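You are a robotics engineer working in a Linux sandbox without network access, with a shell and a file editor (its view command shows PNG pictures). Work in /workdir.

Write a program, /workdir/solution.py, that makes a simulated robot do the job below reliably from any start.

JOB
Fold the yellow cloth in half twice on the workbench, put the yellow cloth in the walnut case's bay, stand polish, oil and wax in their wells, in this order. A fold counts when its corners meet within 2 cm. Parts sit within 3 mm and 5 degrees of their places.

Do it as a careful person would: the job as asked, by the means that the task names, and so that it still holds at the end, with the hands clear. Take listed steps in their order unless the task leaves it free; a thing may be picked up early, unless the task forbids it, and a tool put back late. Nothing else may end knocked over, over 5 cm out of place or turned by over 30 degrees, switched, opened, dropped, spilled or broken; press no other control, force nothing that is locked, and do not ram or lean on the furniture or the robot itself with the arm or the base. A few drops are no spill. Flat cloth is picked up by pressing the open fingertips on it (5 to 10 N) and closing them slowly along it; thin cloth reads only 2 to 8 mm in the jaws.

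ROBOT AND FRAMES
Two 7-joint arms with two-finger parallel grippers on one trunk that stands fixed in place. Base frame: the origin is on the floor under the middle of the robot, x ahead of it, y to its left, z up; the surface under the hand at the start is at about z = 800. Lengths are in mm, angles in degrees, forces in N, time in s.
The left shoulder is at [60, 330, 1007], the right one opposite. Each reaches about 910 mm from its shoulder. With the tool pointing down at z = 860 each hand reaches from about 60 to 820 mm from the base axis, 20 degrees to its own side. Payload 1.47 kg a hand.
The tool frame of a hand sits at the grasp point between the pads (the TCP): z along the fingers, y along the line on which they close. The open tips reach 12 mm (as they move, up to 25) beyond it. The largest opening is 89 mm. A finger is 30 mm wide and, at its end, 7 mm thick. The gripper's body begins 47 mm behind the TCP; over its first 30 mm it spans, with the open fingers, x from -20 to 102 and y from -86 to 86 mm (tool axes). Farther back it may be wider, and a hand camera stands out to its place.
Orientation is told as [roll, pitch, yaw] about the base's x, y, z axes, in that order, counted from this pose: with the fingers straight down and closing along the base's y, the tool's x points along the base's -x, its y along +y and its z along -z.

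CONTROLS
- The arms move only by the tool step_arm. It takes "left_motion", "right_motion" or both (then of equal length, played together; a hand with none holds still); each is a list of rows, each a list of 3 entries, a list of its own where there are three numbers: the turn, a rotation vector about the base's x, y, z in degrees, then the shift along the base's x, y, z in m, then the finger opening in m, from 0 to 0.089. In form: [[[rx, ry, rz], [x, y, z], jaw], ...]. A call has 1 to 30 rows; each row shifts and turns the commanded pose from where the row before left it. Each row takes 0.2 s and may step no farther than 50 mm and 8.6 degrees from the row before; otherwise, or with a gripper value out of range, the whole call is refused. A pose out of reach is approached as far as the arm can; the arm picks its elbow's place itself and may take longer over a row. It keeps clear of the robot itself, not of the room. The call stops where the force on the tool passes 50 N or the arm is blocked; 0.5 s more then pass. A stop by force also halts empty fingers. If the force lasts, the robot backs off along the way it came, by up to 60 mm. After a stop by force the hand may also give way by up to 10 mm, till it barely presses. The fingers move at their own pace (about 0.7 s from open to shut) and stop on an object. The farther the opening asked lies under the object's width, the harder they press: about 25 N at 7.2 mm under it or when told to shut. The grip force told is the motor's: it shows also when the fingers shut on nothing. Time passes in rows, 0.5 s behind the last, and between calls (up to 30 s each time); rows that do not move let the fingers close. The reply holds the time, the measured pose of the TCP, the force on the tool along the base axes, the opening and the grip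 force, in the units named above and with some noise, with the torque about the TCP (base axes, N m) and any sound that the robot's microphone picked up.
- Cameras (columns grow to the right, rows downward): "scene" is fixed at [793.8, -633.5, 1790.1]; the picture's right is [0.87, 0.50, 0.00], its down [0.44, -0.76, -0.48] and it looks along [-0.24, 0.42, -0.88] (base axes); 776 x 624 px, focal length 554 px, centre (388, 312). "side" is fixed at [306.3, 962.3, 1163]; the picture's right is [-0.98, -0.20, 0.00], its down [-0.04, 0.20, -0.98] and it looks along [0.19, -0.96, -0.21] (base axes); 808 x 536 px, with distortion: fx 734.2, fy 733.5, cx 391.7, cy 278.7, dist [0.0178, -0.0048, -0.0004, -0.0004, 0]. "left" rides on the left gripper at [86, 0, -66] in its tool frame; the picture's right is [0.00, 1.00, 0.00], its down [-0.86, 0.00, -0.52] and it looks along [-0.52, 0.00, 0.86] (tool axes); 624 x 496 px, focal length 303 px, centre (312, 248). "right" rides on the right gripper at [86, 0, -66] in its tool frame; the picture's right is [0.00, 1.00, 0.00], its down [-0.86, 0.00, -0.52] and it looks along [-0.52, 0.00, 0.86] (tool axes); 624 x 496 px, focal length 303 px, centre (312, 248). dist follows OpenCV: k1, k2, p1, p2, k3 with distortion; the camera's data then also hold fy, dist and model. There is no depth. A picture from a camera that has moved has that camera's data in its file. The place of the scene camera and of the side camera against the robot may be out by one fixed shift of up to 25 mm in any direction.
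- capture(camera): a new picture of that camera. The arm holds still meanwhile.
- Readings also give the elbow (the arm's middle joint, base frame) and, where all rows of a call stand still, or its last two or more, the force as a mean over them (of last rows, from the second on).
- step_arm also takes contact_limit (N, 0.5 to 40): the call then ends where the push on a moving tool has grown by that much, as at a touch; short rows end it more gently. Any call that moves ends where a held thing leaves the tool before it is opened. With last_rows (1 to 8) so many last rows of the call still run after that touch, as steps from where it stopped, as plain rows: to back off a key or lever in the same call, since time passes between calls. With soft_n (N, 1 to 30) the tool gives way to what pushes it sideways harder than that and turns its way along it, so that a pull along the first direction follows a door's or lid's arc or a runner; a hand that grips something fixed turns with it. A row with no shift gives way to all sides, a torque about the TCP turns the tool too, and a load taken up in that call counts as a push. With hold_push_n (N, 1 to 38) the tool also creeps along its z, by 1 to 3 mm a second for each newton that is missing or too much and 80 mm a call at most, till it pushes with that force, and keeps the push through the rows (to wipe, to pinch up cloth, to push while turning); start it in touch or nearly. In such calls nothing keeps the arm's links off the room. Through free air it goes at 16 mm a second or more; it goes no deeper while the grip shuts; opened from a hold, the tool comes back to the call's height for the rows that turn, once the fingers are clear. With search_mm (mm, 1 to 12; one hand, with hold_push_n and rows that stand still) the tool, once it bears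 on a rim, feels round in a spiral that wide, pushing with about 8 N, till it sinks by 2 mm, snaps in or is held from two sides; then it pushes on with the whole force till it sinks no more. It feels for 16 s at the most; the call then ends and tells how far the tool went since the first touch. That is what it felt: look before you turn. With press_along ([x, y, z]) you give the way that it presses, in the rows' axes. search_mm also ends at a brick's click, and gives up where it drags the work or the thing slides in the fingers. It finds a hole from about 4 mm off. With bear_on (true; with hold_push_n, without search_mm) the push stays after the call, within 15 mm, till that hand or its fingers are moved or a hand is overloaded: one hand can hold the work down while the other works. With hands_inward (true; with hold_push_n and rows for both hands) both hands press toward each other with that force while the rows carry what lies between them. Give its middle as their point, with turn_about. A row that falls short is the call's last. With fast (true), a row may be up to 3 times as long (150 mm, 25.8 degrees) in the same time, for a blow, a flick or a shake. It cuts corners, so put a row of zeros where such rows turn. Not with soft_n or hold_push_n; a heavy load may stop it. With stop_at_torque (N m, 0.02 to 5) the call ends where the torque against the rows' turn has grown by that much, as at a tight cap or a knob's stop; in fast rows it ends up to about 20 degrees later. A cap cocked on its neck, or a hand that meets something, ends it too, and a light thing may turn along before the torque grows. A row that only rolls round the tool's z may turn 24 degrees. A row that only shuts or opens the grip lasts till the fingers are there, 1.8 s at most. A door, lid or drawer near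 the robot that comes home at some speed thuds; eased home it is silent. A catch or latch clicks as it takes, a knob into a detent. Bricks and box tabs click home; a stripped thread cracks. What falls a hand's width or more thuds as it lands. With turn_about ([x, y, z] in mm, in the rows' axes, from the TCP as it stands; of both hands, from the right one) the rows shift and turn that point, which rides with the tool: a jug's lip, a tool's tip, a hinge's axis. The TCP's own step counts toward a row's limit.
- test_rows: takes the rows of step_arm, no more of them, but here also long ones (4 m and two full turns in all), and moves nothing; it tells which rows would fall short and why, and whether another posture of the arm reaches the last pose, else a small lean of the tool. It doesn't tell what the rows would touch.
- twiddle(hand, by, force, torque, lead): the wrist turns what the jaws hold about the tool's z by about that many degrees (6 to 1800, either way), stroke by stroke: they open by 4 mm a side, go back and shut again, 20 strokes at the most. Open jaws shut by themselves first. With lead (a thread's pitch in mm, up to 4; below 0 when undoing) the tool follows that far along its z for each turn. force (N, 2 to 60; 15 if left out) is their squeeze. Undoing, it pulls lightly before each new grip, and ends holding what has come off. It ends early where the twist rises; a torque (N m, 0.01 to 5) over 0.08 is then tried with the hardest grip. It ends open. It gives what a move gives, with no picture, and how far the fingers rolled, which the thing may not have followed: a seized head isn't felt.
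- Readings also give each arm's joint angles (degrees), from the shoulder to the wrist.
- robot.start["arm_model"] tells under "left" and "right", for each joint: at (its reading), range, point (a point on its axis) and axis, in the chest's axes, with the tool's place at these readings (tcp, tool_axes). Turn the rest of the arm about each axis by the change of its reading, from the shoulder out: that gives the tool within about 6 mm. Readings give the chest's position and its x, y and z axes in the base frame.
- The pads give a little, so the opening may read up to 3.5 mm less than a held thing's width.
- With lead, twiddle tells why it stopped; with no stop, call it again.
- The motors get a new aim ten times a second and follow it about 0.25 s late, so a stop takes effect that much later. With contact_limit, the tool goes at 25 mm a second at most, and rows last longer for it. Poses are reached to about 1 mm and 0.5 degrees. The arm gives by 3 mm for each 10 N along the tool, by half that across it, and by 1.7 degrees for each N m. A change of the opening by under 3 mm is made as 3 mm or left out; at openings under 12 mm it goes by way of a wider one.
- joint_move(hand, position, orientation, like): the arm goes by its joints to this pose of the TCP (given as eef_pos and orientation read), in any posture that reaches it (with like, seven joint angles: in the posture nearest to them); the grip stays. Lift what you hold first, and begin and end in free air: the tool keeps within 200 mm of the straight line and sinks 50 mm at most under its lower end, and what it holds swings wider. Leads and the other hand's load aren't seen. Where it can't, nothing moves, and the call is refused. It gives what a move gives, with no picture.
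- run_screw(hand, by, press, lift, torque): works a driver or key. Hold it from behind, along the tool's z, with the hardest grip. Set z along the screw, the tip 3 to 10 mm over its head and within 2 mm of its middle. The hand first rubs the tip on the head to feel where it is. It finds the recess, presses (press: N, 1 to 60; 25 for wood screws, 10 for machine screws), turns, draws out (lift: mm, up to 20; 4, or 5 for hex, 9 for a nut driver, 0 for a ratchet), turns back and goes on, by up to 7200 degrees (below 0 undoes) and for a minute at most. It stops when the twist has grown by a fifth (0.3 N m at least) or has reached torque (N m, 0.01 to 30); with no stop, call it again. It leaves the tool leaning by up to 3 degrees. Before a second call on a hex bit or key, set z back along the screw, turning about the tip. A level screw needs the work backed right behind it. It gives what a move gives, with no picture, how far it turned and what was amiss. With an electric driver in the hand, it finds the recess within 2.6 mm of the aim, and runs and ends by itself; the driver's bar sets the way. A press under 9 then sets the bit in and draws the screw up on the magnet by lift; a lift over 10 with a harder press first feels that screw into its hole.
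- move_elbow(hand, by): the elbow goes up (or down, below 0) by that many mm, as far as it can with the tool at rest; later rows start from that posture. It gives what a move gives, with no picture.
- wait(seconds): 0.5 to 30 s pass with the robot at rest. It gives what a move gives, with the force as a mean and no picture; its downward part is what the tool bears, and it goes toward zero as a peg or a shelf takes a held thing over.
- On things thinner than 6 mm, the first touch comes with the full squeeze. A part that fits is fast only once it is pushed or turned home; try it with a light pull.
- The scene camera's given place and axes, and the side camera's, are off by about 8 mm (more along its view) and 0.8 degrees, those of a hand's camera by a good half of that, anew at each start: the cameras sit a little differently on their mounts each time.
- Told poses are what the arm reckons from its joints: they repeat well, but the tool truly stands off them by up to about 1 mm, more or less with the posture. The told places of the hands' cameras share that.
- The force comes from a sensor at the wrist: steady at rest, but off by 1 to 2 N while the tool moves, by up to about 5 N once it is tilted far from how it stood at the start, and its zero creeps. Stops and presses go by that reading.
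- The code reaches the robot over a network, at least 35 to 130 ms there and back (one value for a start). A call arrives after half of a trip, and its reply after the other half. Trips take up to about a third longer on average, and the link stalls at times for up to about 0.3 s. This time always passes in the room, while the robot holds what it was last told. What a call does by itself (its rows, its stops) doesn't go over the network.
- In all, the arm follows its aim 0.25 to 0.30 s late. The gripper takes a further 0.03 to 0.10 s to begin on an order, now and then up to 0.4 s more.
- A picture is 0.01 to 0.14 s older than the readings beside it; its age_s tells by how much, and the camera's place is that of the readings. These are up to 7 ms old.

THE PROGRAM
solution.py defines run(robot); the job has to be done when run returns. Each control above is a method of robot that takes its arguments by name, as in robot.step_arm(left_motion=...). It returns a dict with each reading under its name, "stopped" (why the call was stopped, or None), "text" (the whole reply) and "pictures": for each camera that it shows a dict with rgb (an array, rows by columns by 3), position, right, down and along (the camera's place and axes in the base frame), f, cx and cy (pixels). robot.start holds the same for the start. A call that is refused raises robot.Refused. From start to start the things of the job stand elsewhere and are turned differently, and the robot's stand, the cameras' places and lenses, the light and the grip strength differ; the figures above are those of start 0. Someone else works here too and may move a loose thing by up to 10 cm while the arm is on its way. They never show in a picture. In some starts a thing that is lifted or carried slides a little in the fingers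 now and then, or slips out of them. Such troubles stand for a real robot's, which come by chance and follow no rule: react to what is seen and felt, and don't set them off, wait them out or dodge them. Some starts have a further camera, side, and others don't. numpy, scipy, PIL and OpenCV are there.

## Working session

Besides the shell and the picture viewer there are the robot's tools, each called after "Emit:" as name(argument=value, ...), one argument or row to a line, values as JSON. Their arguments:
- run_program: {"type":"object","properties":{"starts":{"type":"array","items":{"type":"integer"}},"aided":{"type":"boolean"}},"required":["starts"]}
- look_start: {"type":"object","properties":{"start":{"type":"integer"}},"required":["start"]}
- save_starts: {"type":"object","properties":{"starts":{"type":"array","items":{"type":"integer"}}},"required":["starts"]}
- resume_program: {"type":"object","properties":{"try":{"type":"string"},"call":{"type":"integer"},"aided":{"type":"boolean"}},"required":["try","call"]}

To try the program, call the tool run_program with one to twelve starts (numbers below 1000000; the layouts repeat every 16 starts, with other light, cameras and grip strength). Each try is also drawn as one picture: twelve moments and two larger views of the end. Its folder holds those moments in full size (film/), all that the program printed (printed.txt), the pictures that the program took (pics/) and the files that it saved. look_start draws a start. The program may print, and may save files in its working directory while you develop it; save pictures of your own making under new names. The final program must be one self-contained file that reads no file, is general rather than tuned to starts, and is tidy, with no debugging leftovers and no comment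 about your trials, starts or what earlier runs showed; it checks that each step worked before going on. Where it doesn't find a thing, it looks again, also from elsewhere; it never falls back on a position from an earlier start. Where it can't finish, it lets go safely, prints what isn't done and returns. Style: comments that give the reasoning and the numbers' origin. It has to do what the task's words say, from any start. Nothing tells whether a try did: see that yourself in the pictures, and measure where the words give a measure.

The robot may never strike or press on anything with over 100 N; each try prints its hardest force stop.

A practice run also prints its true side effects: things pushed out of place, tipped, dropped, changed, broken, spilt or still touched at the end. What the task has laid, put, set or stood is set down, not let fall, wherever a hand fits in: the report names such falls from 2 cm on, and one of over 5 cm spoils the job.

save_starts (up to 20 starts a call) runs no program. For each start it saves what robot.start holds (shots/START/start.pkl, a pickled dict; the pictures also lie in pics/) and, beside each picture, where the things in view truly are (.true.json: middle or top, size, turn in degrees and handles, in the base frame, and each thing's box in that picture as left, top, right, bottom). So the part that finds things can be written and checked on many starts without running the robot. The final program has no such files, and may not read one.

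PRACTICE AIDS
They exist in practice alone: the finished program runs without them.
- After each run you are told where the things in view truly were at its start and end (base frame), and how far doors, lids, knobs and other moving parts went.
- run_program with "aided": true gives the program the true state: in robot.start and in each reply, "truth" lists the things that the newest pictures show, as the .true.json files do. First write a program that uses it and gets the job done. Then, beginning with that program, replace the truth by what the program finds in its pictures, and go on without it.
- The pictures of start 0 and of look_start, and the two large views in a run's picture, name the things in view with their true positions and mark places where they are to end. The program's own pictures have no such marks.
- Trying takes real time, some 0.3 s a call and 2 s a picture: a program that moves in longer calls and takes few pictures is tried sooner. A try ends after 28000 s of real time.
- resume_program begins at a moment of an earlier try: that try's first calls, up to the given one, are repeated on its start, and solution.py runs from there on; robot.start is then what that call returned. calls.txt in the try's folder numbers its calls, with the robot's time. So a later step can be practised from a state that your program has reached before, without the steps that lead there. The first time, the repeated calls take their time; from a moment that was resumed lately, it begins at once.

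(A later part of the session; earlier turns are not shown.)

```bash
cd /workdir && cat x3.py && for s in 124 125 126 127 128 129 130 131 132 133 134 135; do echo "== $s"; grep -E "^(flat|ROUND|LAY|SMOOTHING|M1|C2|CARRY|UNF|Unf)" runs/019_start$s/log.txt | cut -c1-130; tail -2 runs/019_start$s/printed.txt | cut -c1-200; done
```

```text
def run(robot):
    robot=SPY[0]=Spy(robot)
    variants(robot,until=[290])
    shop=Shop(robot); shop.survey(); f=Folder(shop)
    try:
        sides=f.spread()
        if f.fold_once(sides):
            log('FOLD1'); sides=four_sides(f.outline(380))
            if f.fold_again(sides):
                log('FOLD2'); sides=four_sides(f.outline(320))
                log('SMOOTH2'); f.smooth_all([min(corners_of(sides),key=lambda c:c[0][0])])
                if f.stow(four_sides(f.outline(320))):
                    log('STOWED'); v=shop.look('right',at(f.place,812),300); shot(v,np.array([f.place+d for d in ((50,50),(-50,50),(-50,-50),(50,-50))]),816)
    except Exception as e:
        import traceback; log('unfinished',traceback.format_exc())
== 124
flat? 0.16 [88, 187, 91, 158] [24, 15, 5, 10] [15, 0, 11, 3]
flat? 0.4 [145, 315, 184, 155] [68, 8, 21, 38] [9, 8, 27, 1]
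ROUND False 30 25 iron 65
flat? 0.41 [133, 294, 188, 169] [63, 8, 23, 35] [8, 13, 16, 0]
ROUND False 30 12 iron 98
LAY 1.0
flat? 0.8 [228, 315, 279, 247] [30, 1, 3, 22] [23, 28, 5, 18]
ROUND False 30 25 iron 73
LAY -1.0
flat? 0.78 [223, 298, 233, 276] [3, 9, 4, 4] [15, 5, 0, 5]
ROUND True 41 25 iron 91
LAY 1.0
flat? 0.96 [268, 296, 291, 286] [4, 1, 2, 11] [10, 4, 2, 10]
SMOOTHING
flat? 0.99 [292, 295, 291, 276] [2, 1, 5, 3] [3, 2, 6, 9]
ROUND True 41 12 iron 88
LAY -1.0
flat? 0.87 [227, 288, 275, 290] [42, 9, 1, 2] [6, 3, 8, 5]
ROUND False 30 12 open 5
LAY 1.0
flat? 0.91 [252, 285, 263, 292] [1, 1, 2, 15] [1, 7, 3, 1]
ROUND True 41 25 open 89
LAY -1.0
flat? 0.81 [237, 288, 230, 293] [12, 6, 1, 3] [8, 14, 2, 0]
ROUND True 55 12 iron 88
LAY 1.0
flat? 0.86 [259, 288, 244, 291] [3, 1, 4, 8] [18, 7, 5, 7]
ROUND True 55 25 open 90
LAY -1.0
flat? 0.73 [229, 285, 198, 292] [1, 17, 1, 10] [13, 21, 1, 6]
ROUND True 30 12 iron 89
LAY 1.0
flat? 1.0 [289, 278, 293, 281] [1, 1, 15, 0] [10, 3, 2, 4]
SMOOTHING
flat? 1.0 [293, 283, 288, 278] [15, 0, 1, 1] [3, 3, 7, 3]
M1
C2 {'until': 290, 'back': 12, 'end': 'iron', 'tail': 30, 'c2': (36, 13), 'lean': 52}
CARRY [448.1, -142.3]
== 125
flat? 0.17 [90, 211, 109, 118] [10, 6, 7, 22] [7, 10, 5, 7]
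flat? 0.44 [167, 141, 255, 421] [37, 44, 40, 7] [64, 6, 12, 80]
ROUND False 30 25 iron 123
LAY -1.0
flat? 0.7 [244, 221, 246, 278] [20, 43, 4, 1] [30, 18, 21, 0]
ROUND False 30 12 iron 101
LAY 1.0
flat? 0.9 [238, 303, 282, 272] [47, 4, 3, 27] [2, 13, 5, 5]
ROUND False 30 12 iron 82
LAY -1.0
flat? 0.82 [232, 295, 249, 286] [7, 16, 1, 1] [4, 1, 10, 5]
ROUND True 55 25 iron 91
flat? 0.81 [211, 296, 261, 287] [3, 12, 0, 2] [4, 0, 13, 10]
ROUND True 55 25 iron 90
LAY 1.0
flat? 0.84 [221, 302, 264, 274] [49, 2, 3, 15] [4, 9, 3, 6]
ROUND False 30 12 iron 73
LAY -1.0
flat? 0.85 [220, 293, 269, 290] [2, 9, 3, 1] [0, 0, 11, 7]
ROUND True 30 25 iron 92
flat? 0.81 [212, 297, 256, 287] [4, 1, 11, 1] [2, 0, 13, 4]
ROUND True 55 12 open 85
LAY 1.0
flat? 0.72 [204, 297, 213, 279] [1, 2, 7, 4] [2, 6, 4, 3]
ROUND True 41 12 iron 94
LAY 1.0
flat? 0.76 [206, 295, 233, 281] [4, 3, 6, 9] [3, 8, 4, 9]
ROUND True 41 12 iron 98
LAY -1.0
flat? 0.8 [229, 293, 228, 288] [0, 6, 3, 1] [3, 0, 8, 5]
== 126
flat? 0.19 [97, 205, 111, 123] [33, 19, 41, 19] [16, 26, 6, 7]
flat? 0.31 [155, 267, 138, 257] [27, 18, 46, 18] [8, 59, 8, 42]
ROUND False 30 25 iron 81
flat? 0.31 [143, 359, 144, 169] [18, 13, 45, 26] [11, 32, 53, 11]
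ROUND False 30 25 iron 79
LAY -1.0
flat? 0.55 [218, 154, 260, 294] [7, 29, 17, 15] [6, 1, 6, 49]
ROUND False 30 25 open 159
LAY 1.0
flat? 0.35 [379, 911, 216, 678] [26, 29, 4, 36] [306, 686, 7, 0]
ROUND False 30 25 iron 128
flat? 0.37 [725, 374, 249, 541] [15, 25, 6, 41] [147, 234, 5, 4]
ROUND False 30 12 iron 131
LAY -1.0
flat? 0.64 [203, 285, 237, 219] [21, 13, 5, 26] [16, 11, 18, 2]
ROUND False 30 12 iron 68
LAY 1.0
flat? 0.9 [283, 291, 259, 275] [3, 1, 18, 8] [12, 4, 6, 22]
ROUND True 30 25 iron 87
LAY -1.0
flat? 0.91 [261, 288, 266, 290] [2, 11, 2, 5] [10, 4, 0, 6]
ROUND True 41 25 open 88
LAY -1.0
flat? 0.71 [204, 288, 208, 284] [2, 9, 5, 7] [7, 1, 7, 6]
ROUND True 30 25 iron 90
LAY 1.0
flat? 0.93 [280, 295, 253, 285] [1, 0, 7, 26] [3, 4, 5, 9]
ROUND False 30 25 iron 94
LAY -1.0
flat? 0.81 [230, 286, 229, 290] [0, 15, 6, 7] [3, 0, 1, 3]
== 127
flat? 0.18 [82, 231, 125, 113] [46, 14, 11, 22] [5, 5, 28, 9]
flat? 0.33 [112, 213, 160, 257] [30, 1, 8, 9] [33, 6, 16, 1]
ROUND False 30 12 iron 90
LAY 1.0
flat? 0.95 [284, 290, 278, 287] [26, 1, 2, 17] [40, 1, 6, 7]
ROUND False 30 25 open 90
LAY -1.0
flat? 0.81 [231, 293, 231, 287] [1, 0, 1, 1] [1, 0, 1, 1]
ROUND True 41 12 open 89
LAY 1.0
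flat? 0.89 [258, 289, 255, 291] [3, 2, 4, 2] [7, 4, 2, 4]
ROUND True 41 12 iron 90
LAY -1.0
flat? 0.9 [249, 288, 268, 294] [3, 15, 1, 4] [4, 3, 3, 3]
ROUND True 30 12 open 93
LAY 1.0
flat? 0.94 [267, 295, 275, 286] [2, 2, 4, 2] [1, 5, 3, 9]
SMOOTHING
flat? 0.98 [260, 290, 295, 297] [1, 1, 1, 3] [1, 4, 1, 7]
ROUND True 41 25 iron 88
LAY -1.0
flat? 0.82 [243, 292, 227, 292] [1, 2, 0, 2] [4, 6, 4, 3]
ROUND True 55 12 iron 85
LAY 1.0
flat? 0.89 [259, 297, 253, 280] [9, 2, 10, 2] [8, 5, 2, 1]
M1
== 128
flat? 0.17 [111, 189, 88, 214] [23, 8, 44, 17] [14, 37, 14, 9]
flat? 0.56 [235, 305, 246, 169] [33, 3, 4, 21] [0, 58, 7, 18]
ROUND False 30 25 iron 48
LAY -1.0
flat? 0.65 [241, 177, 254, 290] [2, 43, 2, 12] [7, 15, 7, 19]
ROUND False 30 12 iron 26
LAY 1.0
flat? 0.92 [284, 289, 260, 280] [3, 2, 13, 1] [6, 3, 5, 6]
ROUND True 41 25 iron 90
LAY -1.0
flat? 0.76 [225, 288, 215, 289] [0, 1, 1, 2] [1, 2, 3, 9]
ROUND True 30 12 iron 88
LAY 1.0
flat? 1.02 [289, 295, 289, 295] [2, 1, 3, 0] [4, 2, 1, 1]
SMOOTHING
flat? 1.02 [289, 294, 290, 296] [2, 1, 2, 1] [4, 2, 2, 2]
M1
== 129
flat? 0.16 [188, 220, 74, 138] [26, 11, 40, 19] [8, 85, 8, 5]
flat? 0.64 [304, 153, 250, 303] [16, 42, 2, 7] [48, 14, 25, 0]
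ROUND False 30 12 iron 178
LAY -1.0
flat? 0.54 [279, 80, 265, 342] [26, 58, 6, 2] [44, 4, 4, 24]
ROUND False 30 12 iron 35
LAY 1.0
flat? 0.85 [243, 292, 255, 279] [3, 2, 3, 6] [3, 7, 6, 0]
ROUND True 41 12 open 93
LAY -1.0
flat? 0.75 [220, 292, 214, 287] [1, 9, 2, 7] [17, 1, 9, 5]
ROUND True 41 12 iron 84
LAY 1.0
flat? 0.89 [249, 288, 260, 296] [1, 1, 3, 1] [0, 3, 5, 6]
ROUND True 41 12 open 92
LAY -1.0
flat? 0.78 [213, 297, 231, 289] [2, 2, 6, 0] [3, 0, 8, 1]
ROUND True 41 12 iron 89
LAY 1.0
flat? 0.81 [220, 293, 238, 297] [3, 1, 1, 2] [3, 2, 5, 3]
ROUND True 41 12 iron 91
LAY 1.0
flat? 0.65 [196, 295, 183, 283] [7, 2, 5, 7] [5, 5, 7, 5]
ROUND False 30 12 open 86
LAY -1.0
flat? 0.79 [229, 282, 225, 294] [4, 5, 2, 1] [4, 3, 6, 0]
ROUND True 41 25 iron 88
LAY 1.0
flat? 0.86 [255, 286, 232, 300] [1, 2, 4, 4] [6, 3, 4, 0]
ROUND True 30 25 iron 97
LAY -1.0
flat? 0.91 [246, 284, 280, 298] [6, 7, 1, 1] [2, 6, 15, 1]
M1
C2 {'until': 290, 'back': 25, 'end': 'iron', 'tail': 30, 'c2': (44, 13), 'lean': 38}
== 130
flat? 0.17 [94, 167, 82, 171] [34, 16, 47, 18] [14, 7, 13, 1]
flat? 0.39 [162, 315, 154, 225] [14, 5, 27, 12] [10, 28, 4, 36]
ROUND False 30 12 iron 77
LAY -1.0
flat? 0.52 [194, 252, 163, 333] [29, 2, 26, 2] [0, 0, 0, 56]
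ROUND False 30 25 iron 73
LAY 1.0
flat? 0.84 [249, 282, 245, 291] [1, 1, 3, 3] [0, 9, 3, 1]
ROUND True 55 25 open 89
LAY 1.0
flat? 0.55 [170, 288, 152, 285] [2, 3, 35, 3] [0, 10, 2, 4]
ROUND False 30 25 iron 91
LAY -1.0
flat? 0.72 [209, 284, 211, 292] [3, 17, 1, 1] [3, 1, 4, 2]
ROUND True 55 12 open 93
LAY 1.0
flat? 0.63 [193, 288, 169, 291] [4, 2, 4, 11] [0, 5, 2, 5]
ROUND False 30 25 iron 91
LAY -1.0
flat? 0.76 [214, 284, 222, 292] [3, 7, 27, 1] [3, 9, 1, 3]
ROUND False 30 12 open 91
LAY 1.0
flat? 0.77 [228, 289, 219, 295] [1, 2, 7, 10] [2, 5, 8, 10]
ROUND True 41 12 open 92
LAY -1.0
flat? 0.79 [228, 291, 227, 287] [2, 20, 13, 15] [6, 4, 1, 31]
ROUND True 30 25 iron 90
flat? 0.84 [253, 289, 240, 293] [12, 4, 10, 9] [7, 20, 7, 29]
ROUND True 41 12 open 88
LAY 1.0
flat? 0.78 [214, 289, 222, 287] [38, 1, 3, 26] [6, 7, 7, 1]
ROUND False 30 12 open 88
LAY -1.0
flat? 0.87 [263, 280, 248, 293] [2, 2, 6, 5] [9, 11, 6, 18]
== 131
flat? 0.13 [108, 105, 105, 111] [8, 20, 13, 19] [17, 5, 18, 9]
flat? 0.33 [168, 303, 115, 147] [18, 23, 44, 27] [5, 19, 15, 6]
ROUND False 30 25 iron 89
LAY 1.0
flat? 0.53 [148, 237, 203, 269] [45, 41, 2, 12] [8, 1, 5, 18]
ROUND False 30 12 iron 78
LAY -1.0
flat? 0.91 [261, 285, 274, 291] [17, 5, 1, 5] [6, 20, 6, 3]
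ROUND True 41 12 open 90
LAY 1.0
flat? 0.91 [272, 300, 303, 240] [39, 53, 2, 66] [3, 43, 10, 4]
ROUND False 30 25 open 91
LAY -1.0
flat? 0.8 [234, 291, 231, 288] [3, 13, 4, 7] [10, 2, 3, 4]
ROUND True 41 25 iron 88
LAY 1.0
flat? 0.95 [293, 291, 256, 291] [2, 2, 4, 9] [15, 7, 2, 0]
ROUND True 41 25 iron 96
flat? 0.94 [282, 292, 262, 289] [3, 4, 2, 8] [14, 8, 2, 2]
ROUND True 30 12 iron 98
LAY -1.0
flat? 0.86 [255, 290, 234, 293] [3, 27, 8, 4] [8, 14, 7, 6]
ROUND False 30 12 iron 90
LAY 1.0
flat? 0.84 [237, 291, 244, 297] [6, 2, 2, 9] [6, 6, 2, 10]
ROUND True 41 12 iron 89
LAY -1.0
flat? 0.88 [262, 292, 243, 295] [3, 3, 1, 2] [5, 2, 5, 5]
M1
C2 {'until': 290, 'back': 12, 'end': 'iron', 'tail': 41, 'c2': (36, 13), 'lean': 45}
== 132
flat? 0.19 [120, 270, 101, 134] [28, 17, 54, 21] [7, 43, 13, 10]
flat? 0.57 [272, 300, 155, 285] [10, 10, 30, 4] [46, 0, 60, 2]
ROUND False 30 25 open 133
LAY -1.0
flat? 0.84 [239, 289, 242, 292] [43, 25, 1, 5] [9, 7, 3, 2]
ROUND False 30 25 open 94
LAY 1.0
flat? 0.95 [270, 295, 279, 287] [3, 1, 3, 10] [11, 5, 3, 10]
SMOOTHING
flat? 1.01 [286, 293, 286, 294] [2, 1, 1, 3] [6, 4, 2, 2]
M1
== 133
flat? 0.17 [72, 225, 160, 92] [37, 16, 23, 19] [1, 7, 32, 2]
flat? 0.37 [139, 223, 129, 270] [47, 25, 39, 29] [30, 25, 12, 29]
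ROUND False 30 12 iron 82
flat? 0.35 [129, 213, 136, 282] [48, 20, 48, 32] [39, 18, 12, 28]
ROUND False 30 25 open 71
LAY -1.0
flat? 0.39 [143, 232, 151, 219] [33, 32, 1, 33] [3, 33, 6, 2]
ROUND False 30 25 iron 97
LAY 1.0
flat? 0.83 [240, 302, 274, 263] [29, 3, 14, 17] [17, 26, 4, 18]
ROUND False 30 25 iron 3
LAY 1.0
flat? 0.81 [231, 286, 236, 293] [5, 2, 1, 14] [11, 3, 12, 3]
ROUND True 55 12 iron 90
LAY -1.0
flat? 0.76 [206, 289, 233, 292] [1, 1, 0, 4] [4, 3, 2, 6]
ROUND True 41 12 iron 90
LAY -1.0
flat? 0.58 [149, 272, 204, 302] [48, 11, 6, 7] [23, 8, 10, 6]
ROUND False 30 25 open 102
LAY 1.0
flat? 0.88 [255, 291, 248, 294] [1, 1, 1, 3] [1, 6, 10, 0]
ROUND True 41 25 open 92
LAY 1.0
flat? 0.63 [177, 291, 182, 298] [4, 1, 4, 13] [9, 5, 10, 1]
ROUND False 30 12 iron 94
LAY -1.0
flat? 0.88 [244, 291, 262, 295] [1, 3, 10, 3] [0, 8, 21, 6]
ROUND True 41 12 iron 94
flat? 0.85 [237, 291, 249, 295] [2, 4, 8, 2] [6, 7, 22, 0]
== 134
flat? 0.19 [110, 236, 83, 151] [17, 14, 14, 25] [12, 22, 17, 0]
flat? 0.28 [72, 267, 98, 267] [7, 11, 57, 21] [0, 5, 0, 26]
ROUND False 30 12 iron 59
flat? 0.28 [85, 286, 89, 239] [6, 16, 26, 17] [0, 2, 17, 5]
ROUND False 30 25 open 73
LAY -1.0
flat? 0.74 [163, 291, 284, 309] [40, 2, 2, 2] [18, 0, 15, 12]
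ROUND False 30 25 iron 109
LAY 1.0
flat? 0.91 [264, 285, 266, 297] [2, 1, 4, 13] [10, 3, 1, 16]
ROUND True 30 25 open 88
LAY -1.0
flat? 0.89 [238, 286, 268, 298] [5, 12, 4, 5] [8, 0, 2, 6]
ROUND True 41 25 iron 90
LAY 1.0
flat? 0.97 [262, 291, 298, 292] [7, 2, 6, 0] [0, 3, 7, 11]
ROUND True 41 12 iron 83
LAY -1.0
flat? 0.9 [249, 287, 266, 293] [3, 14, 3, 1] [4, 2, 4, 3]
ROUND True 55 25 open 91
LAY 1.0
flat? 0.78 [221, 292, 221, 290] [3, 3, 6, 11] [1, 1, 6, 8]
ROUND True 41 25 iron 89
LAY -1.0
flat? 0.84 [245, 292, 240, 294] [6, 2, 1, 5] [8, 6, 2, 2]
ROUND True 30 12 iron 88
LAY 1.0
flat? 1.03 [295, 294, 286, 298] [0, 1, 3, 2] [3, 5, 0, 5]
SMOOTHING
flat? 1.03 [296, 295, 286, 296] [1, 1, 3, 2] [2, 7, 1, 4]
M1
== 135
flat? 0.21 [103, 159, 79, 199] [22, 19, 41, 19] [13, 17, 1, 0]
ROUND False 30 25 iron 105
LAY -1.0
flat? 0.56 [149, 259, 208, 290] [43, 7, 8, 2] [26, 1, 22, 1]
ROUND False 30 25 iron 100
LAY 1.0
flat? 0.81 [231, 281, 237, 297] [1, 1, 1, 1] [5, 1, 2, 2]
ROUND True 41 25 iron 88
LAY -1.0
flat? 0.83 [219, 293, 257, 292] [0, 2, 4, 1] [5, 2, 5, 2]
ROUND True 41 12 open 97
LAY 1.0
flat? 0.89 [247, 289, 262, 294] [7, 3, 1, 2] [6, 1, 4, 7]
ROUND True 55 25 open 89
LAY -1.0
flat? 0.73 [225, 236, 188, 328] [40, 38, 54, 1] [27, 0, 5, 14]
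ROUND False 30 12 open 91
LAY 1.0
flat? 0.94 [270, 293, 266, 292] [2, 2, 3, 2] [9, 3, 4, 0]
SMOOTHING
flat? 1.01 [279, 290, 294, 298] [3, 2, 1, 2] [4, 2, 4, 4]
M1
```

```bash
cd /workdir && cat seq.py && cat parts/dev2.py parts/dev.py && for s in 128 132 135; do echo "== $s"; tail -22 runs/019_start$s/log.txt | cut -c1-260; done
```

```text
import sys,glob,cv2,numpy as np,mont,re
# seq.py run starts... : one row per start
run=sys.argv[1]; rows=[]; cols=int(sys.argv[2]); sc=float(sys.argv[3]); ims=[]; lab=[]
for s in sys.argv[4:]:
    fs=sorted(glob.glob(f'runs/{run}_start{s}/L*.png'))
    ims+=[cv2.imread(f) for f in fs]; lab+=[f'{s}.{i}' for i in range(len(fs))]
    while len(ims)%cols: ims.append(np.zeros((10,10,3),np.uint8)); lab.append('')
mont.mont(ims,cols,'v/a.png',sc,lab)
_SHOTS=[0]; SPY=[None]
def shot(view,found,z=803):
    G=Grid(rectangle(found)[0],215); im=G.draw(view,z)[:,:,::-1].copy()
    try:
        C=SPY[0].corners()
        for i,q in enumerate(C): cv2.putText(im,str(i),tuple(G.cells(q).astype(int)+[3,-3]),0,0.6,(255,0,0),2); cv2.circle(im,tuple(G.cells(q).astype(int)),2,(255,0,0),-1)
        log('  dist',*['%d%d:%d'%(i,j,np.linalg.norm(C[i]-C[j])) for i in range(4) for j in range(i) if np.linalg.norm(C[i]-C[j])<110])
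    except KeyError: pass
    cv2.putText(im,'#%d'%SPY[0].n,(5,425),0,0.7,(255,255,255),2)
    cv2.imwrite('L%02d.png'%_SHOTS[0],im); _SHOTS[0]+=1
def variants(robot,**options):
    import zlib
    rng=np.random.default_rng(zlib.crc32(robot.start['pictures']['scene']['rgb'].tobytes()))
    _RNG[0]=rng; V.update({k:v[rng.integers(len(v))] for k,v in options.items()}); log("V",V)
V={}

def redraw(**options):
    V.update({k:v[_RNG[0].integers(len(v))] for k,v in options.items()})
_RNG=[None]

import time as _time
_LOG=open('log.txt','w')
def log(*a):
    print(*[np.round(x,1).tolist() if isinstance(x,np.ndarray) else (round(float(x),2) if isinstance(x,(float,np.floating)) else x) for x in a],file=_LOG,flush=True)
class Spy:
    def __init__(s,r):
        s.r=r; s.start=r.start; s.Refused=r.Refused; s.T={}; s.n=0; s.note(r.start)
    def note(s,r):
        for x in r.get('truth',[]) or []: s.T[x['name']]=x
    def corners(s): return np.array(s.T['yellow cloth']['own_corners'])
    def __getattr__(s,name):
        f=getattr(s.r,name)
        def call(**kw):
            t=_time.time(); l=f(**kw); s.n+=1; s.note(l)
            if name=='capture':
                c=[x for x in l.get('truth',[]) or [] if x['name']=='yellow cloth']
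                log('#%d cap'%s.n,kw['camera'],*([np.array(c[0]['own_corners']).astype(int).tolist(),c[0]['lies_open'],c[0]['top_z']] if c else []))
            elif 'time' in l:
                hs=[h for h in HANDS if h+'_motion' in kw or kw.get('hand')==h] or HANDS
                extra=[x[:150] for x in l['text'].split('\n') if not x.startswith(('left','right','time','chest','stopped'))]
                log('#%d t=%.1f(%.0fs)'%(s.n,l['time'],_time.time()-t),*['%s%s %s F%s w%.1f g%.0f|'%(h[0],l[h+'_eef_pos'],[int(round(v)) for v in l[h+'_orientation']],l[h+'_force'],l[h+'_gripper_width'],l[h+'_grasp_force']) for h in hs],(l['stopped'] or '')[:90],*extra)
            return l
        return call
== 128
#74 t=182.2(6s) l[329.5, 392.8, 1080.6] [0, 0, -90] F[0.6, -0.4, 0.2] w40.0 g0| r[322.2, 62.7, 1191.9] [0, 17, -180] F[0.2, 0.4, -0.3] w88.8 g0| 
#75 cap right [[274, 210, 801], [278, -83, 801], [570, -81, 811], [568, 208, 803]] 0.99 811.0
  dist
flat? 1.02 [289, 295, 289, 295] [2, 1, 3, 0] [4, 2, 1, 1]
SMOOTHING
#76 t=187.6(13s) l[557.2, 198.0, 832.3] [0, 0, -90] F[0.1, 0.0, -0.1] w0.0 g23| r[564.4, -70.7, 833.0] [0, 0, 90] F[-0.1, -0.2, -0.1] w0.0 g23| 
#77 t=189.3(6s) l[557.5, 197.9, 826.5] [0, 0, -90] F[0.1, 0.0, 0.4] w0.0 g23| r[564.4, -70.9, 829.6] [0, 0, 90] F[-0.1, 0.4, 3.6] w0.0 g23| 
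#78 t=190.4(4s) l[557.3, 198.4, 891.0] [0, 0, -90] F[0.3, 0.5, -0.2] w0.0 g23| r[563.8, -71.0, 889.1] [0, 0, 91] F[-0.1, -0.1, -0.6] w0.0 g22| 
#79 t=193.5(5s) l[281.4, 198.3, 833.2] [0, 0, -90] F[0.1, -0.1, 0.2] w0.0 g22| r[288.3, -71.8, 831.7] [0, 0, 90] F[0.0, 0.1, 0.0] w0.0 g23| 
#80 t=195.2(5s) l[281.2, 198.5, 827.2] [0, 0, -90] F[0.6, -0.1, 0.1] w0.0 g22| r[288.7, -71.2, 825.8] [0, 0, 90] F[-0.2, 0.2, 1.1] w0.0 g23| 
#81 t=196.2(3s) l[281.2, 198.9, 891.7] [0, 0, -90] F[0.1, -0.1, -0.3] w0.0 g22| r[288.3, -72.0, 891.3] [0, 0, 90] F[-0.1, 0.2, -0.2] w0.0 g23| 
#82 t=199.9(5s) l[329.9, 392.2, 1080.2] [0, 0, -90] F[-0.1, 0.0, -0.2] w0.0 g22| r[361.0, 62.9, 1192.2] [0, 17, -180] F[-0.2, 0.5, 0.0] w88.8 g0| 
#83 cap right [[274, 210, 801], [278, -83, 801], [570, -82, 810], [568, 208, 803]] 0.99 810.0
  dist
flat? 1.02 [289, 294, 290, 296] [2, 1, 2, 1] [4, 2, 2, 2]
M1
#84 t=203.8(5s) l[421.0, 189.3, 890.1] [0, 0, -89] F[0.0, -0.2, 0.1] w39.7 g0| r[426.3, -62.5, 891.7] [0, 0, 92] F[0.0, -0.1, 0.1] w39.7 g0| 
#85 t=205.7(4s) l[420.6, 189.1, 836.3] [0, 0, -89] F[0.2, 0.5, 0.6] w39.7 g0| r[427.4, -63.4, 835.2] [0, 0, 91] F[0.2, 0.1, -0.2] w39.7 g0| 
#86 t=207.5(7s) l[421.6, 189.2, 825.4] [0, 0, -89] F[-1.7, -0.4, 9.0] w40.0 g2| r[428.4, -63.6, 828.9] [0, 0, 91] F[0.3, -0.3, 5.5] w40.0 g0| 
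#87 t=218.2(48s) l[421.3, 188.7, 826.0] [0, 0, -88] F[-0.3, -0.8, 4.7] w2.4 g5| r[427.4, -63.0, 825.8] [0, 0, 91] F[-0.5, -0.1, 7.1] w0.0 g0| 
#88 t=219.3(6s) l[420.4, 189.4, 842.8] [0, 0, -88] F[0.3, -0.1, 0.0] w2.4 g6| r[426.9, -63.6, 842.6] [0, 0, 91] F[-0.1, 0.2, 0.0] w0.0 g0| 
#89 t=221.7(4s) l[421.2, 188.7, 918.1] [0, 0, -88] F[0.3, 0.3, 0.1] w36.5 g0| r[427.0, -63.2, 917.8] [0, 0, 91] F[-0.2, 0.3, -0.3] w36.0 g0| 
== 132
#46 t=121.6(6s) l[331.8, 629.4, 1080.3] [0, 0, -90] F[-0.1, 0.2, 0.6] w36.0 g0| r[329.7, 229.9, 1176.8] [-11, 23, 176] F[-0.5, 0.2, -0.4] w88.8 g0| 
#47 cap right [[610, 159, 805], [629, 443, 801], [361, 466, 809], [345, 173, 802]] 0.92 822.0
  dist
flat? 0.95 [270, 295, 279, 287] [3, 1, 3, 10] [11, 5, 3, 10]
SMOOTHING
#48 t=126.5(14s) l[621.1, 441.1, 831.5] [0, 0, -90] F[-0.2, 0.3, 0.0] w0.0 g21| r[612.6, 168.9, 832.7] [-7, -7, 90] F[-0.3, 0.1, 0.1] w0.0 g22| 
#49 t=128.1(10s) l[620.9, 441.7, 826.4] [0, 0, -90] F[0.2, 0.5, 0.2] w0.0 g21| r[613.9, 170.1, 830.8] [-8, -7, 90] F[-0.8, 0.3, 3.4] w0.0 g22| 
#50 t=129.2(7s) l[620.8, 441.0, 891.1] [0, 0, -90] F[0.0, 0.3, 0.1] w0.0 g21| r[612.9, 170.1, 888.5] [-9, -8, 91] F[-0.3, 0.4, -0.1] w0.0 g23| 
#51 t=133.0(11s) l[370.7, 457.5, 833.6] [0, 0, -90] F[-0.2, 0.1, 0.0] w0.0 g21| r[357.2, 181.4, 830.9] [0, 0, 90] F[-0.4, 0.3, 0.0] w0.0 g22| 
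#52 t=134.6(8s) l[371.0, 457.4, 827.6] [0, 0, -90] F[-0.1, 0.2, 0.2] w0.0 g21| r[357.2, 181.3, 825.6] [0, 0, 90] F[-0.7, -0.4, 3.3] w0.0 g23| 
#53 t=135.7(5s) l[371.0, 457.5, 892.4] [0, 0, -90] F[0.0, 0.6, 0.4] w0.0 g22| r[356.6, 180.9, 889.7] [0, 0, 90] F[-0.5, 0.0, -0.3] w0.0 g22| 
#54 t=138.7(7s) l[330.1, 643.4, 1079.0] [0, 0, -90] F[0.2, -0.3, 0.3] w0.0 g21| r[373.7, 229.9, 1169.6] [-13, 25, 175] F[-0.3, 0.0, -0.4] w88.8 g0| 
#55 cap right [[633, 160, 804], [650, 446, 801], [360, 467, 807], [344, 174, 802]] 0.98 814.0
  dist
flat? 1.01 [286, 293, 286, 294] [2, 1, 1, 3] [6, 4, 2, 2]
M1
#56 t=142.2(6s) l[502.7, 441.5, 889.5] [0, 0, -93] F[0.3, 0.2, 0.2] w40.0 g0| r[491.9, 182.6, 889.9] [0, 0, 87] F[-0.6, 0.0, 0.0] w40.0 g0| 
#57 t=143.2(2s) l[502.7, 441.3, 835.5] [0, 0, -93] F[0.3, 0.3, 0.0] w40.0 g0| r[491.7, 184.0, 836.2] [0, 0, 87] F[-0.2, 0.4, 0.8] w40.0 g0| 
#58 t=145.1(11s) l[503.3, 441.9, 825.4] [0, 0, -93] F[-1.7, -0.3, 8.9] w40.3 g1| r[491.8, 183.7, 828.9] [0, 0, 87] F[-0.2, 0.0, 6.3] w40.3 g1| 
#59 t=151.9(52s) l[503.7, 441.7, 825.9] [0, 0, -93] F[0.3, 0.1, 6.0] w2.4 g5| r[490.8, 184.3, 828.9] [0, 0, 87] F[-1.3, 0.4, 5.2] w0.0 g0| 
#60 t=152.9(11s) l[502.4, 441.4, 842.2] [0, 0, -93] F[0.2, -0.1, 0.3] w2.4 g5| r[491.5, 183.1, 840.9] [0, 0, 87] F[-0.2, 0.3, 0.3] w0.0 g0| 
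#61 t=154.8(11s) l[502.6, 441.4, 917.8] [0, 0, -93] F[0.1, 0.2, -0.2] w36.5 g0| r[491.3, 183.3, 916.8] [0, 0, 87] F[-0.2, 0.1, 0.4] w36.0 g0| 
== 135
#86 t=225.7(4s) l[329.6, 399.9, 1079.9] [0, 0, -90] F[0.3, 0.0, 0.6] w36.0 g0| r[369.1, 68.2, 1192.1] [0, 17, 180] F[-0.2, -0.1, 0.1] w88.8 g0| 
#87 cap right [[626, -72, 805], [637, 211, 801], [361, 228, 802], [355, -67, 801]] 0.91 820.0
  dist
flat? 0.94 [270, 293, 266, 292] [2, 2, 3, 2] [9, 3, 4, 0]
SMOOTHING
#88 t=231.1(11s) l[623.3, 210.7, 832.0] [0, 0, -90] F[0.1, 0.4, -0.2] w0.0 g20| r[609.0, -63.0, 832.7] [0, 0, 90] F[0.2, 0.0, 0.1] w0.0 g19| 
#89 t=232.8(9s) l[623.8, 210.4, 825.8] [0, 0, -90] F[-0.3, 0.1, 1.7] w0.0 g20| r[609.3, -63.1, 828.7] [0, 0, 90] F[-0.5, -0.3, 3.1] w0.0 g20| 
#90 t=234.0(5s) l[623.7, 210.6, 891.1] [0, 0, -90] F[-0.2, 0.0, 0.3] w0.0 g20| r[608.7, -62.9, 888.9] [0, 0, 90] F[0.1, 0.4, 0.0] w0.0 g19| 
#91 t=237.1(6s) l[373.2, 219.5, 832.4] [0, 0, -90] F[-0.2, -0.3, 0.5] w0.0 g20| r[362.6, -55.6, 831.4] [0, 0, 90] F[0.0, 0.0, -0.1] w0.0 g19| 
#92 t=238.8(5s) l[373.3, 219.9, 827.0] [0, 0, -90] F[-0.2, 0.3, 0.3] w0.0 g21| r[362.5, -55.1, 825.1] [0, 0, 90] F[-0.1, -0.1, 0.4] w0.0 g19| 
#93 t=239.8(3s) l[372.9, 220.3, 892.1] [0, 0, -90] F[0.0, 0.0, 0.1] w0.0 g20| r[362.1, -55.6, 890.6] [0, 0, 90] F[-0.2, -0.4, -0.3] w0.0 g20| 
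#94 t=242.8(4s) l[330.0, 407.3, 1080.4] [0, 0, -90] F[0.0, 0.2, 0.1] w0.0 g21| r[429.8, 76.0, 1192.2] [0, 17, 180] F[0.0, 0.2, -0.2] w88.8 g0| 
#95 cap right [[645, -82, 806], [655, 206, 801], [366, 226, 802], [352, -68, 801]] 0.98 815.0
  dist
flat? 1.01 [279, 290, 294, 298] [3, 2, 1, 2] [4, 2, 4, 4]
M1
#96 t=247.0(5s) l[509.4, 201.0, 891.9] [0, 0, -92] F[0.4, -0.3, -0.2] w40.0 g0| r[497.2, -58.4, 891.6] [0, 0, 88] F[0.3, -0.1, 0.0] w39.6 g0| 
#97 t=248.8(4s) l[509.2, 200.7, 837.2] [0, 0, -92] F[-0.2, -0.2, 0.3] w40.0 g0| r[497.2, -59.1, 836.2] [0, 0, 88] F[0.2, 0.0, 0.0] w39.6 g0| 
#98 t=250.7(6s) l[509.4, 200.2, 825.3] [0, 0, -92] F[-1.0, 0.0, 4.3] w40.0 g1| r[498.8, -58.3, 828.0] [0, 0, 88] F[-0.2, -0.7, 5.5] w40.0 g1| 
#99 t=257.8(30s) l[510.2, 200.0, 825.9] [0, 0, -92] F[-1.5, -0.1, 7.9] w2.4 g10| r[497.0, -57.7, 827.7] [0, 0, 88] F[-1.0, 0.0, 5.1] w0.0 g20| 
#100 t=258.8(4s) l[509.3, 200.5, 841.7] [0, 0, -92] F[0.0, 0.1, 0.1] w2.0 g10| r[497.1, -59.4, 841.9] [0, 0, 88] F[0.2, 0.0, 0.1] w0.0 g20| 
#101 t=260.5(6s) l[509.1, 201.0, 916.6] [0, 0, -92] F[0.3, 0.2, -0.4] w36.0 g0| r[496.9, -59.3, 916.8] [0, 0, 88] F[0.2, -0.4, -0.3] w36.0 g0| 
```

```bash
cd /workdir && python3 seq.py 019 11 0.36 127 128 129 133 134 135
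```

```text
(no output)
```

View /workdir/v/a.png

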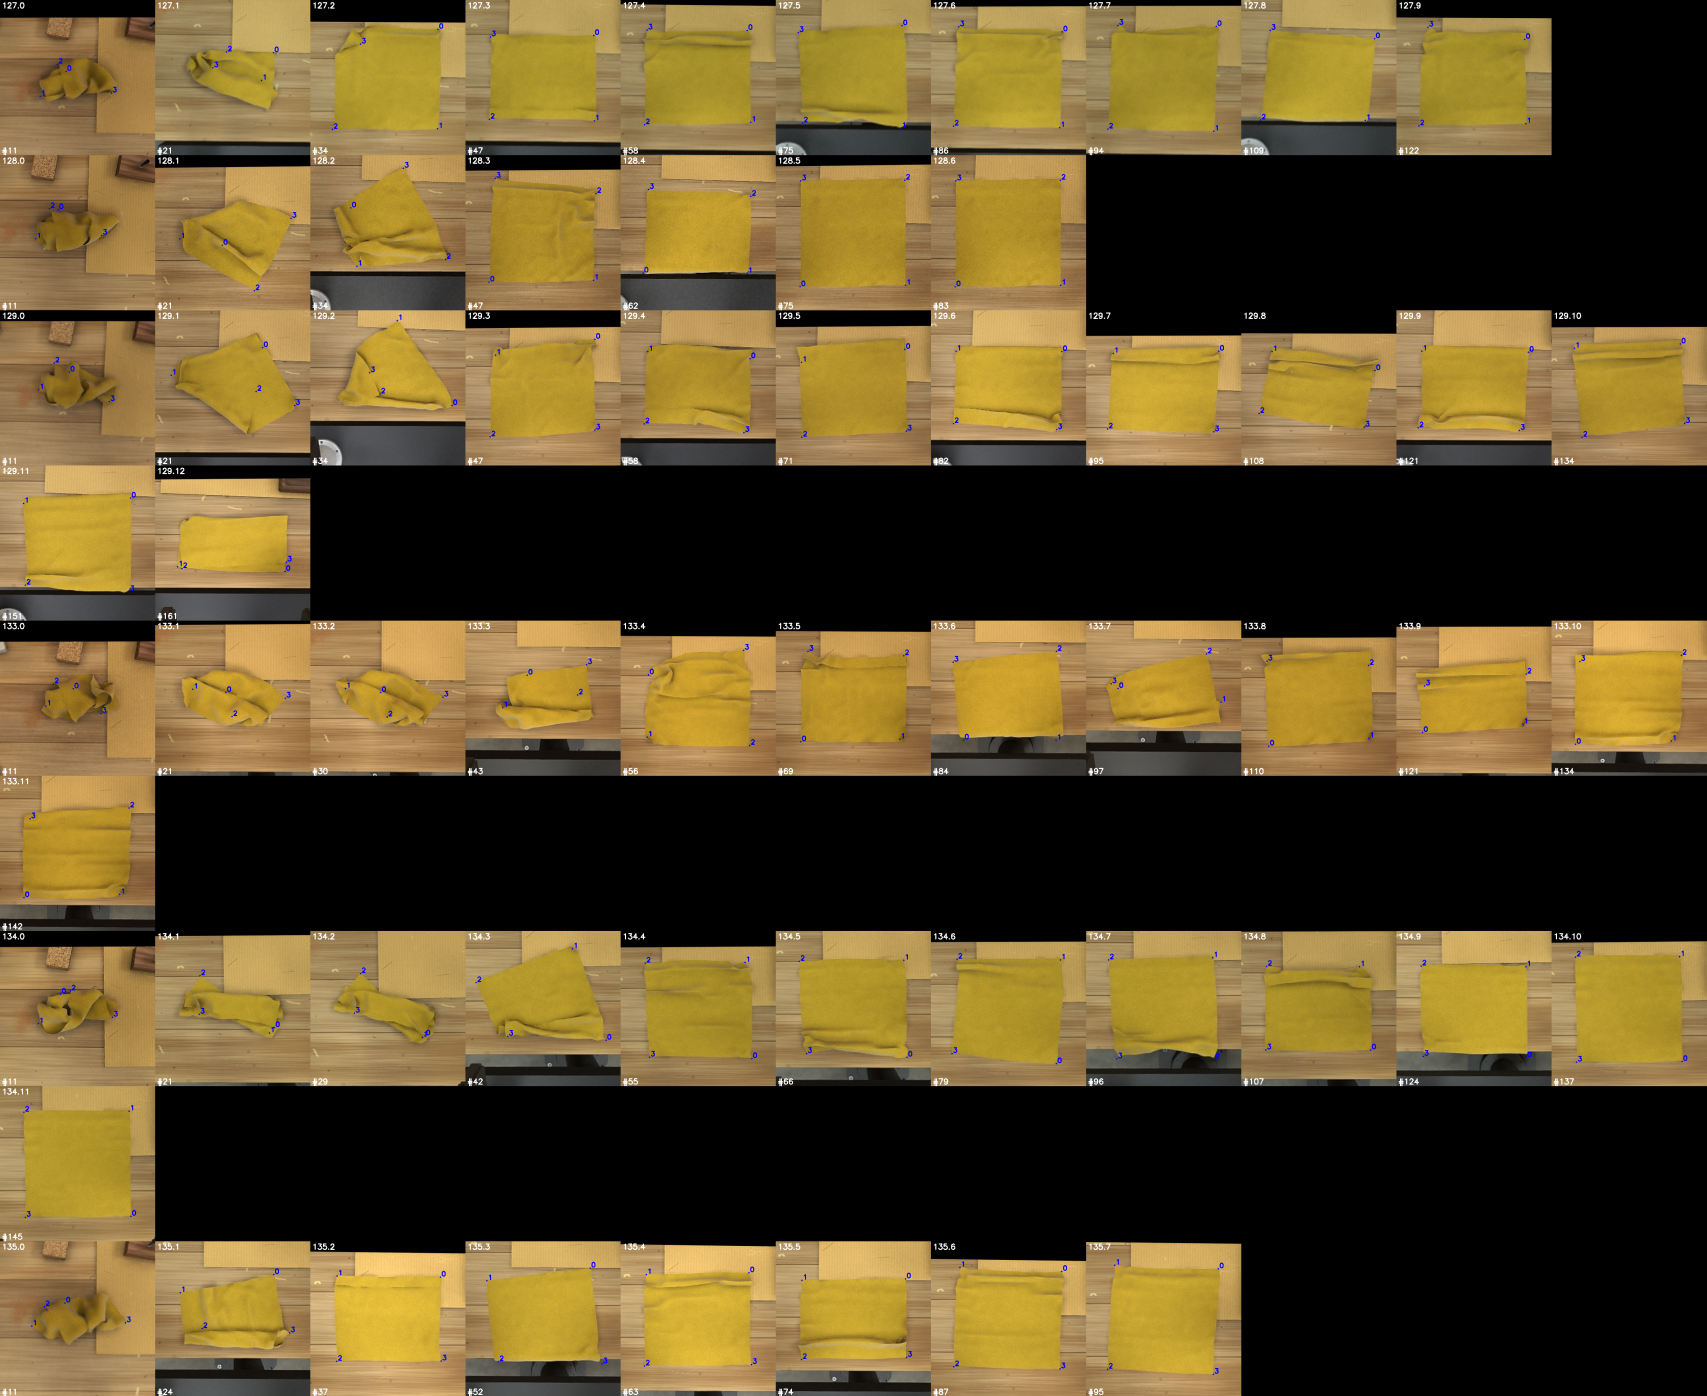

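```bash
cd /workdir && python3 an3.py 019 124 129 131; for s in 129 131; do echo "== $s"; tail -9 runs/019_start$s/log.txt | cut -c1-230; done; echo; grep -A60 "^M1" runs/019_start124/log.txt | cut -c1-200
```

```text
019_start124 {'until': 290}
      r sides [291,286,292,290] z[1,8,1,1]
   flat? 1.0 [293, 283, 288, 278] [15, 0, 1, 1] [3, 3, 7, 3]
   M1
      w ['2.5', '1.9']
   FOLD1
      r 23 [-4,-23] z1,1 | 34 [-30,17] z1,1
   C2 {'c2': (36, 13), 'lean': 52}
      w ['2.5']
      s max 52 [[-14,21,45],[-5,6,41],[22,-17,50],[-4,-11,59]]
   FOLD2
      r max 43 [[-9,22,1],[-8,10,1],[10,-17,1],[6,-17,1]]
   SMOOTH2
      r max 42 [[-9,22,1],[-8,11,1],[10,-16,1],[6,-16,1]]
   CARRY [448.1, -142.3]
      w ['3.7']
   STOWED
      r max 40 [[7,17,13],[5,16,12],[-9,-12,13],[-1,-23,14]]
019_start129 {'until': 290}
      r sides [260,297,227,288] z[1,1,1,-7]
   flat? 0.91 [246, 284, 280, 298] [6, 7, 1, 1] [2, 6, 15, 1]
   M1
      w ['2.1', '2.5']
   FOLD1
      r 27 [-26,4] z10,1 | 13 [-5,-12] z3,4
   C2 {'c2': (44, 13), 'lean': 38}
019_start131 {'until': 290}
      r sides [285,278,293,255] z[-24,7,1,-43]
   flat? 0.88 [262, 292, 243, 295] [3, 3, 1, 2] [5, 2, 5, 5]
   M1
      w ['2.4', '2.0']
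   FOLD1
      r 32 [32,-1] z1,1 | 37 [37,-5] z1,1
   C2 {'c2': (36, 13), 'lean': 45}
      w ['0.0']
== 129
#161 cap right [[247, -137, 810], [260, 161, 804], [255, 149, 803], [273, -141, 801]] 0.51 815.0
  dist 21:13 30:27
C2 {'until': 290, 'back': 25, 'end': 'iron', 'tail': 30, 'c2': (44, 13), 'lean': 38}
#162 t=399.1(2s) l[329.3, 341.5, 1080.5] [0, 0, -90] F[-0.2, -0.5, -0.2] w35.9 g0| r[382.5, 3.7, 890.9] [0, 0, -179] F[0.2, -1.5, 0.6] w43.5 g0|  stops so far: 1
#163 t=400.1(2s) r[382.5, 4.5, 837.5] [0, 0, -180] F[0.1, -1.5, 0.1] w43.5 g0|  stops so far: 1
#164 t=401.9(6s) r[382.9, 4.5, 830.0] [0, 0, -180] F[0.5, -0.6, 0.7] w43.5 g0|  stops so far: 1
#165 t=408.3(25s) r[383.1, 4.9, 826.2] [0, 0, -179] F[-0.2, -0.6, 5.5] w1.1 g0|  stops so far: 1
#166 t=409.1(3s) r[382.3, 3.9, 842.0] [0, 0, -179] F[0.5, -1.0, 0.6] w0.8 g0|  stops so far: 1
#167 t=410.7(2s) r[382.1, 3.3, 916.2] [0, 0, -179] F[0.4, -0.8, 0.2] w35.9 g0|  stops so far: 1
== 131
#153 cap right [[237, 194, 801], [269, 193, 801], [274, -104, 801], [237, -99, 801]] 0.57 813.0
  dist 10:32 32:37
C2 {'until': 290, 'back': 12, 'end': 'iron', 'tail': 41, 'c2': (36, 13), 'lean': 45}
#154 t=364.4(2s) l[330.1, 382.0, 1079.8] [0, 0, -90] F[0.7, 0.5, 0.5] w36.0 g0| r[383.8, 45.4, 892.0] [0, 0, 180] F[-0.3, -0.5, 0.6] w36.0 g0|  stops so far: 2
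#155 t=365.6(2s) r[383.6, 45.4, 838.1] [0, 0, -180] F[-0.4, -0.3, 0.8] w36.0 g0|  stops so far: 2
#156 t=367.5(6s) r[383.0, 45.6, 828.8] [0, 0, 180] F[-0.4, 0.1, 0.9] w36.0 g0|  stops so far: 2
#157 t=374.1(29s) r[384.4, 45.6, 826.1] [0, 0, -180] F[-0.2, -0.6, 7.0] w1.7 g1|  stops so far: 2
#158 t=375.5(5s) r[383.7, 45.2, 842.4] [0, 0, -180] F[-0.3, -0.2, 0.6] w0.0 g22|  stops so far: 2
#159 t=377.3(2s) r[384.0, 45.1, 917.3] [0, 0, -180] F[-0.7, -0.2, 0.7] w36.0 g0|  stops so far: 2

M1
#165 t=392.5(4s) l[421.7, 144.1, 889.4] [0, 0, -91] F[0.1, 0.2, -0.2] w40.0 g0| r[414.9, -109.9, 891.1] [0, 0, 89] F[-0.3, 0.4, -0.1] w39.7 g0| 
#166 t=393.6(1s) l[421.1, 143.8, 836.0] [0, 0, -91] F[0.2, -0.5, -0.7] w40.0 g0| r[415.0, -110.0, 836.7] [0, 0, 89] F[0.1, -0.1, -0.2] w39.7 g0| 
#167 t=395.4(5s) l[422.7, 143.8, 825.0] [0, 0, -91] F[-1.3, 1.4, 9.1] w40.3 g2| r[416.0, -109.5, 825.2] [0, 0, 89] F[-0.6, -1.2, 6.4] w39.7 g0| 
#168 t=401.8(22s) l[422.2, 144.0, 825.7] [0, 0, -91] F[-0.2, 0.0, 5.5] w2.5 g6| r[415.7, -109.3, 826.0] [0, 0, 89] F[-0.4, -0.9, 5.8] w1.9 g11| 
#169 t=402.7(4s) l[421.3, 144.4, 843.4] [0, 0, -91] F[0.3, 0.0, -0.4] w2.5 g6| r[414.9, -109.7, 841.8] [0, 0, 89] F[-0.1, -0.1, -0.5] w1.9 g11| 
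#170 t=405.7(12s) l[176.7, 127.5, 987.0] [0, 0, -90] F[0.4, -0.4, -0.8] w2.5 g6| r[176.6, -126.8, 985.2] [0, 0, 90] F[0.0, 0.1, -0.3] w1.9 g12| 
#171 t=409.5(18s) l[392.1, 127.1, 835.0] [0, 0, -90] F[0.4, 0.0, 0.0] w2.5 g6| r[391.7, -126.3, 833.4] [0, 0, 90] F[-0.2, 0.1, 0.2] w1.9 g11| 
#172 t=410.8(4s) l[392.1, 127.9, 910.4] [0, 0, -90] F[0.1, 0.0, -0.1] w36.3 g0| r[391.0, -126.3, 908.4] [0, 0, 90] F[0.0, -0.1, -0.2] w36.3 g0| 
FOLD1
#173 t=413.7(3s) l[329.9, 330.4, 1081.3] [0, 0, -90] F[0.2, 0.1, -0.3] w36.3 g0| r[269.0, 0.8, 1092.0] [0, 17, -180] F[-0.4, -0.1, -0.1] w88.7 g0| 
#174 cap right [[266, 159, 801], [247, -137, 801], [277, -154, 801], [262, 136, 801]] 0.53 815.0
  dist 21:34 30:23
C2 {'until': 290, 'back': 12, 'end': 'iron', 'tail': 30, 'c2': (36, 13), 'lean': 52}
#175 t=415.5(2s) l[329.5, 249.2, 1081.0] [0, 0, -90] F[0.3, -0.1, -0.3] w36.3 g0| r[388.1, 2.2, 890.3] [0, 0, 179] F[-0.6, 0.2, 0.1] w36.0 g0| 
#176 t=416.5(2s) r[388.5, 2.3, 836.4] [0, 0, 179] F[0.0, 0.2, 0.1] w36.0 g0| 
#177 t=418.3(6s) r[389.0, 2.4, 825.7] [0, 0, 179] F[-1.0, -1.3, 7.9] w36.3 g1| 
#178 t=424.6(24s) r[389.4, 2.7, 826.0] [0, 0, 179] F[-0.8, -0.6, 5.9] w2.5 g11| 
#179 t=425.5(4s) r[388.6, 1.8, 842.1] [0, 0, 179] F[-0.1, -0.3, -0.2] w2.5 g11| 
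#180 t=430.9(24s) r[176.4, -161.5, 1045.1] [0, 52, -90] F[-0.1, 0.1, -0.3] w2.5 g11| 
#181 cap scene [[154, -127, 845], [163, -142, 841], [190, -165, 850], [164, -159, 859]] 0.11 1039.0
#182 t=432.6(7s) r[177.7, -161.7, 997.3] [0, 52, -90] F[-0.1, -0.2, -0.2] w2.5 g11| 
#183 t=435.6(17s) r[417.6, -163.3, 832.7] [0, 52, -90] F[-0.4, 0.2, 0.5] w2.5 g11| 
#184 t=437.3(5s) r[417.3, -163.0, 908.5] [0, 52, -90] F[0.0, -0.1, 0.0] w35.3 g0| 
FOLD2
#185 t=440.4(3s) l[329.7, 199.8, 1080.5] [0, 0, -90] F[0.2, -0.2, -0.1] w36.3 g0| r[266.6, -145.0, 1032.1] [0, 17, 180] F[-0.2, 0.1, -0.1] w88.7 g0| 
#186 cap right [[242, -138, 801], [243, -150, 801], [261, -177, 801], [257, -177, 801]] 0.26 826.0
  dist 10:12 20:43 21:32 30:41 31:30 32:4
SMOOTH2
#187 t=445.0(8s) l[330.2, 249.7, 1080.6] [0, 0, -90] F[0.0, 0.2, -0.4] w36.3 g0| r[243.8, -149.8, 831.8] [0, 0, 90] F[-0.2, -0.2, -0.1] w0.0 g22| 
#188 t=446.6(4s) r[244.1, -149.6, 825.7] [0, 0, 90] F[0.2, -0.3, 0.9] w0.0 g22| 
#189 t=447.7(2s) r[243.7, -150.7, 891.5] [0, 0, 90] F[0.0, 0.1, -0.2] w0.0 g22| 
#190 t=450.5(3s) l[330.2, 200.1, 1080.4] [0, 0, -90] F[0.3, 0.2, -0.4] w36.3 g0| r[280.2, -150.1, 1031.2] [0, 17, -180] F[0.0, 0.1, 0.1] w88.7 g0| 
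#191 cap right [[242, -139, 801], [243, -150, 801], [261, -177, 801], [257, -177, 801]] 0.26 826.0
  dist 10:11 20:42 21:32 30:40 31:30 32:4
CARRY [448.1, -142.3]
#192 t=452.5(2s) l[330.1, 249.3, 1081.0] [0, 0, -90] F[0.2, 0.1, 0.0] w36.3 g0| r[421.2, -145.3, 890.0] [0, 0, -173] F[-0.1, 0.2, 0.2] w76.0 g0| 
#193 t=453.5(2s) r[420.4, -145.7, 836.0] [0, 0, -173] F[0.4, 0.1, 0.1] w76.0 g0| 
#194 t=455.3(6s) r[420.1, -145.7, 819.8] [0, 0, -173] F[0.0, -0.3, -0.1] w76.0 g0| 
#195 t=462.5(29s) r[421.5, -145.2, 825.6] [0, 0, -173] F[-0.8, -1.5, 8.5] w3.7 g28| 
#196 t=463.4(5s) r[420.4, -145.4, 842.0] [0, 0, -173] F[0.3, -0.2, -0.5] w3.7 g27| 
#197 t=468.1(26s) r[612.4, -360.1, 870.1] [0, 0, 135] F[0.0, -0.4, -0.1] w3.7 g28| 
#198 t=469.9(8s) r[625.9, -375.4, 843.1] [0, 0, 134] F[0.0, -0.6, 0.5] w3.7 g28| 
#199 t=471.5(6s) r[625.5, -375.6, 918.5] [0, 0, 134] F[0.3, 0.0, -0.1] w29.4 g0| 
STOWED
#200 t=474.0(3s) l[330.0, 201.0, 1080.7] [0, 0, -90] F[0.2, 0.1, -0.4] w36.3 g0| r[507.5, -318.9, 1023.2] [0, 17, 180] F[0.0, 0.1, -0.3] w88.7 g0| 
#201 cap right [[513, -241, 813], [511, -242, 812], [497, -270, 813], [505, -281, 814]] 0.24 849.0
  dist 10:2 20:33 21:31 30:40 31:39 32:13
```

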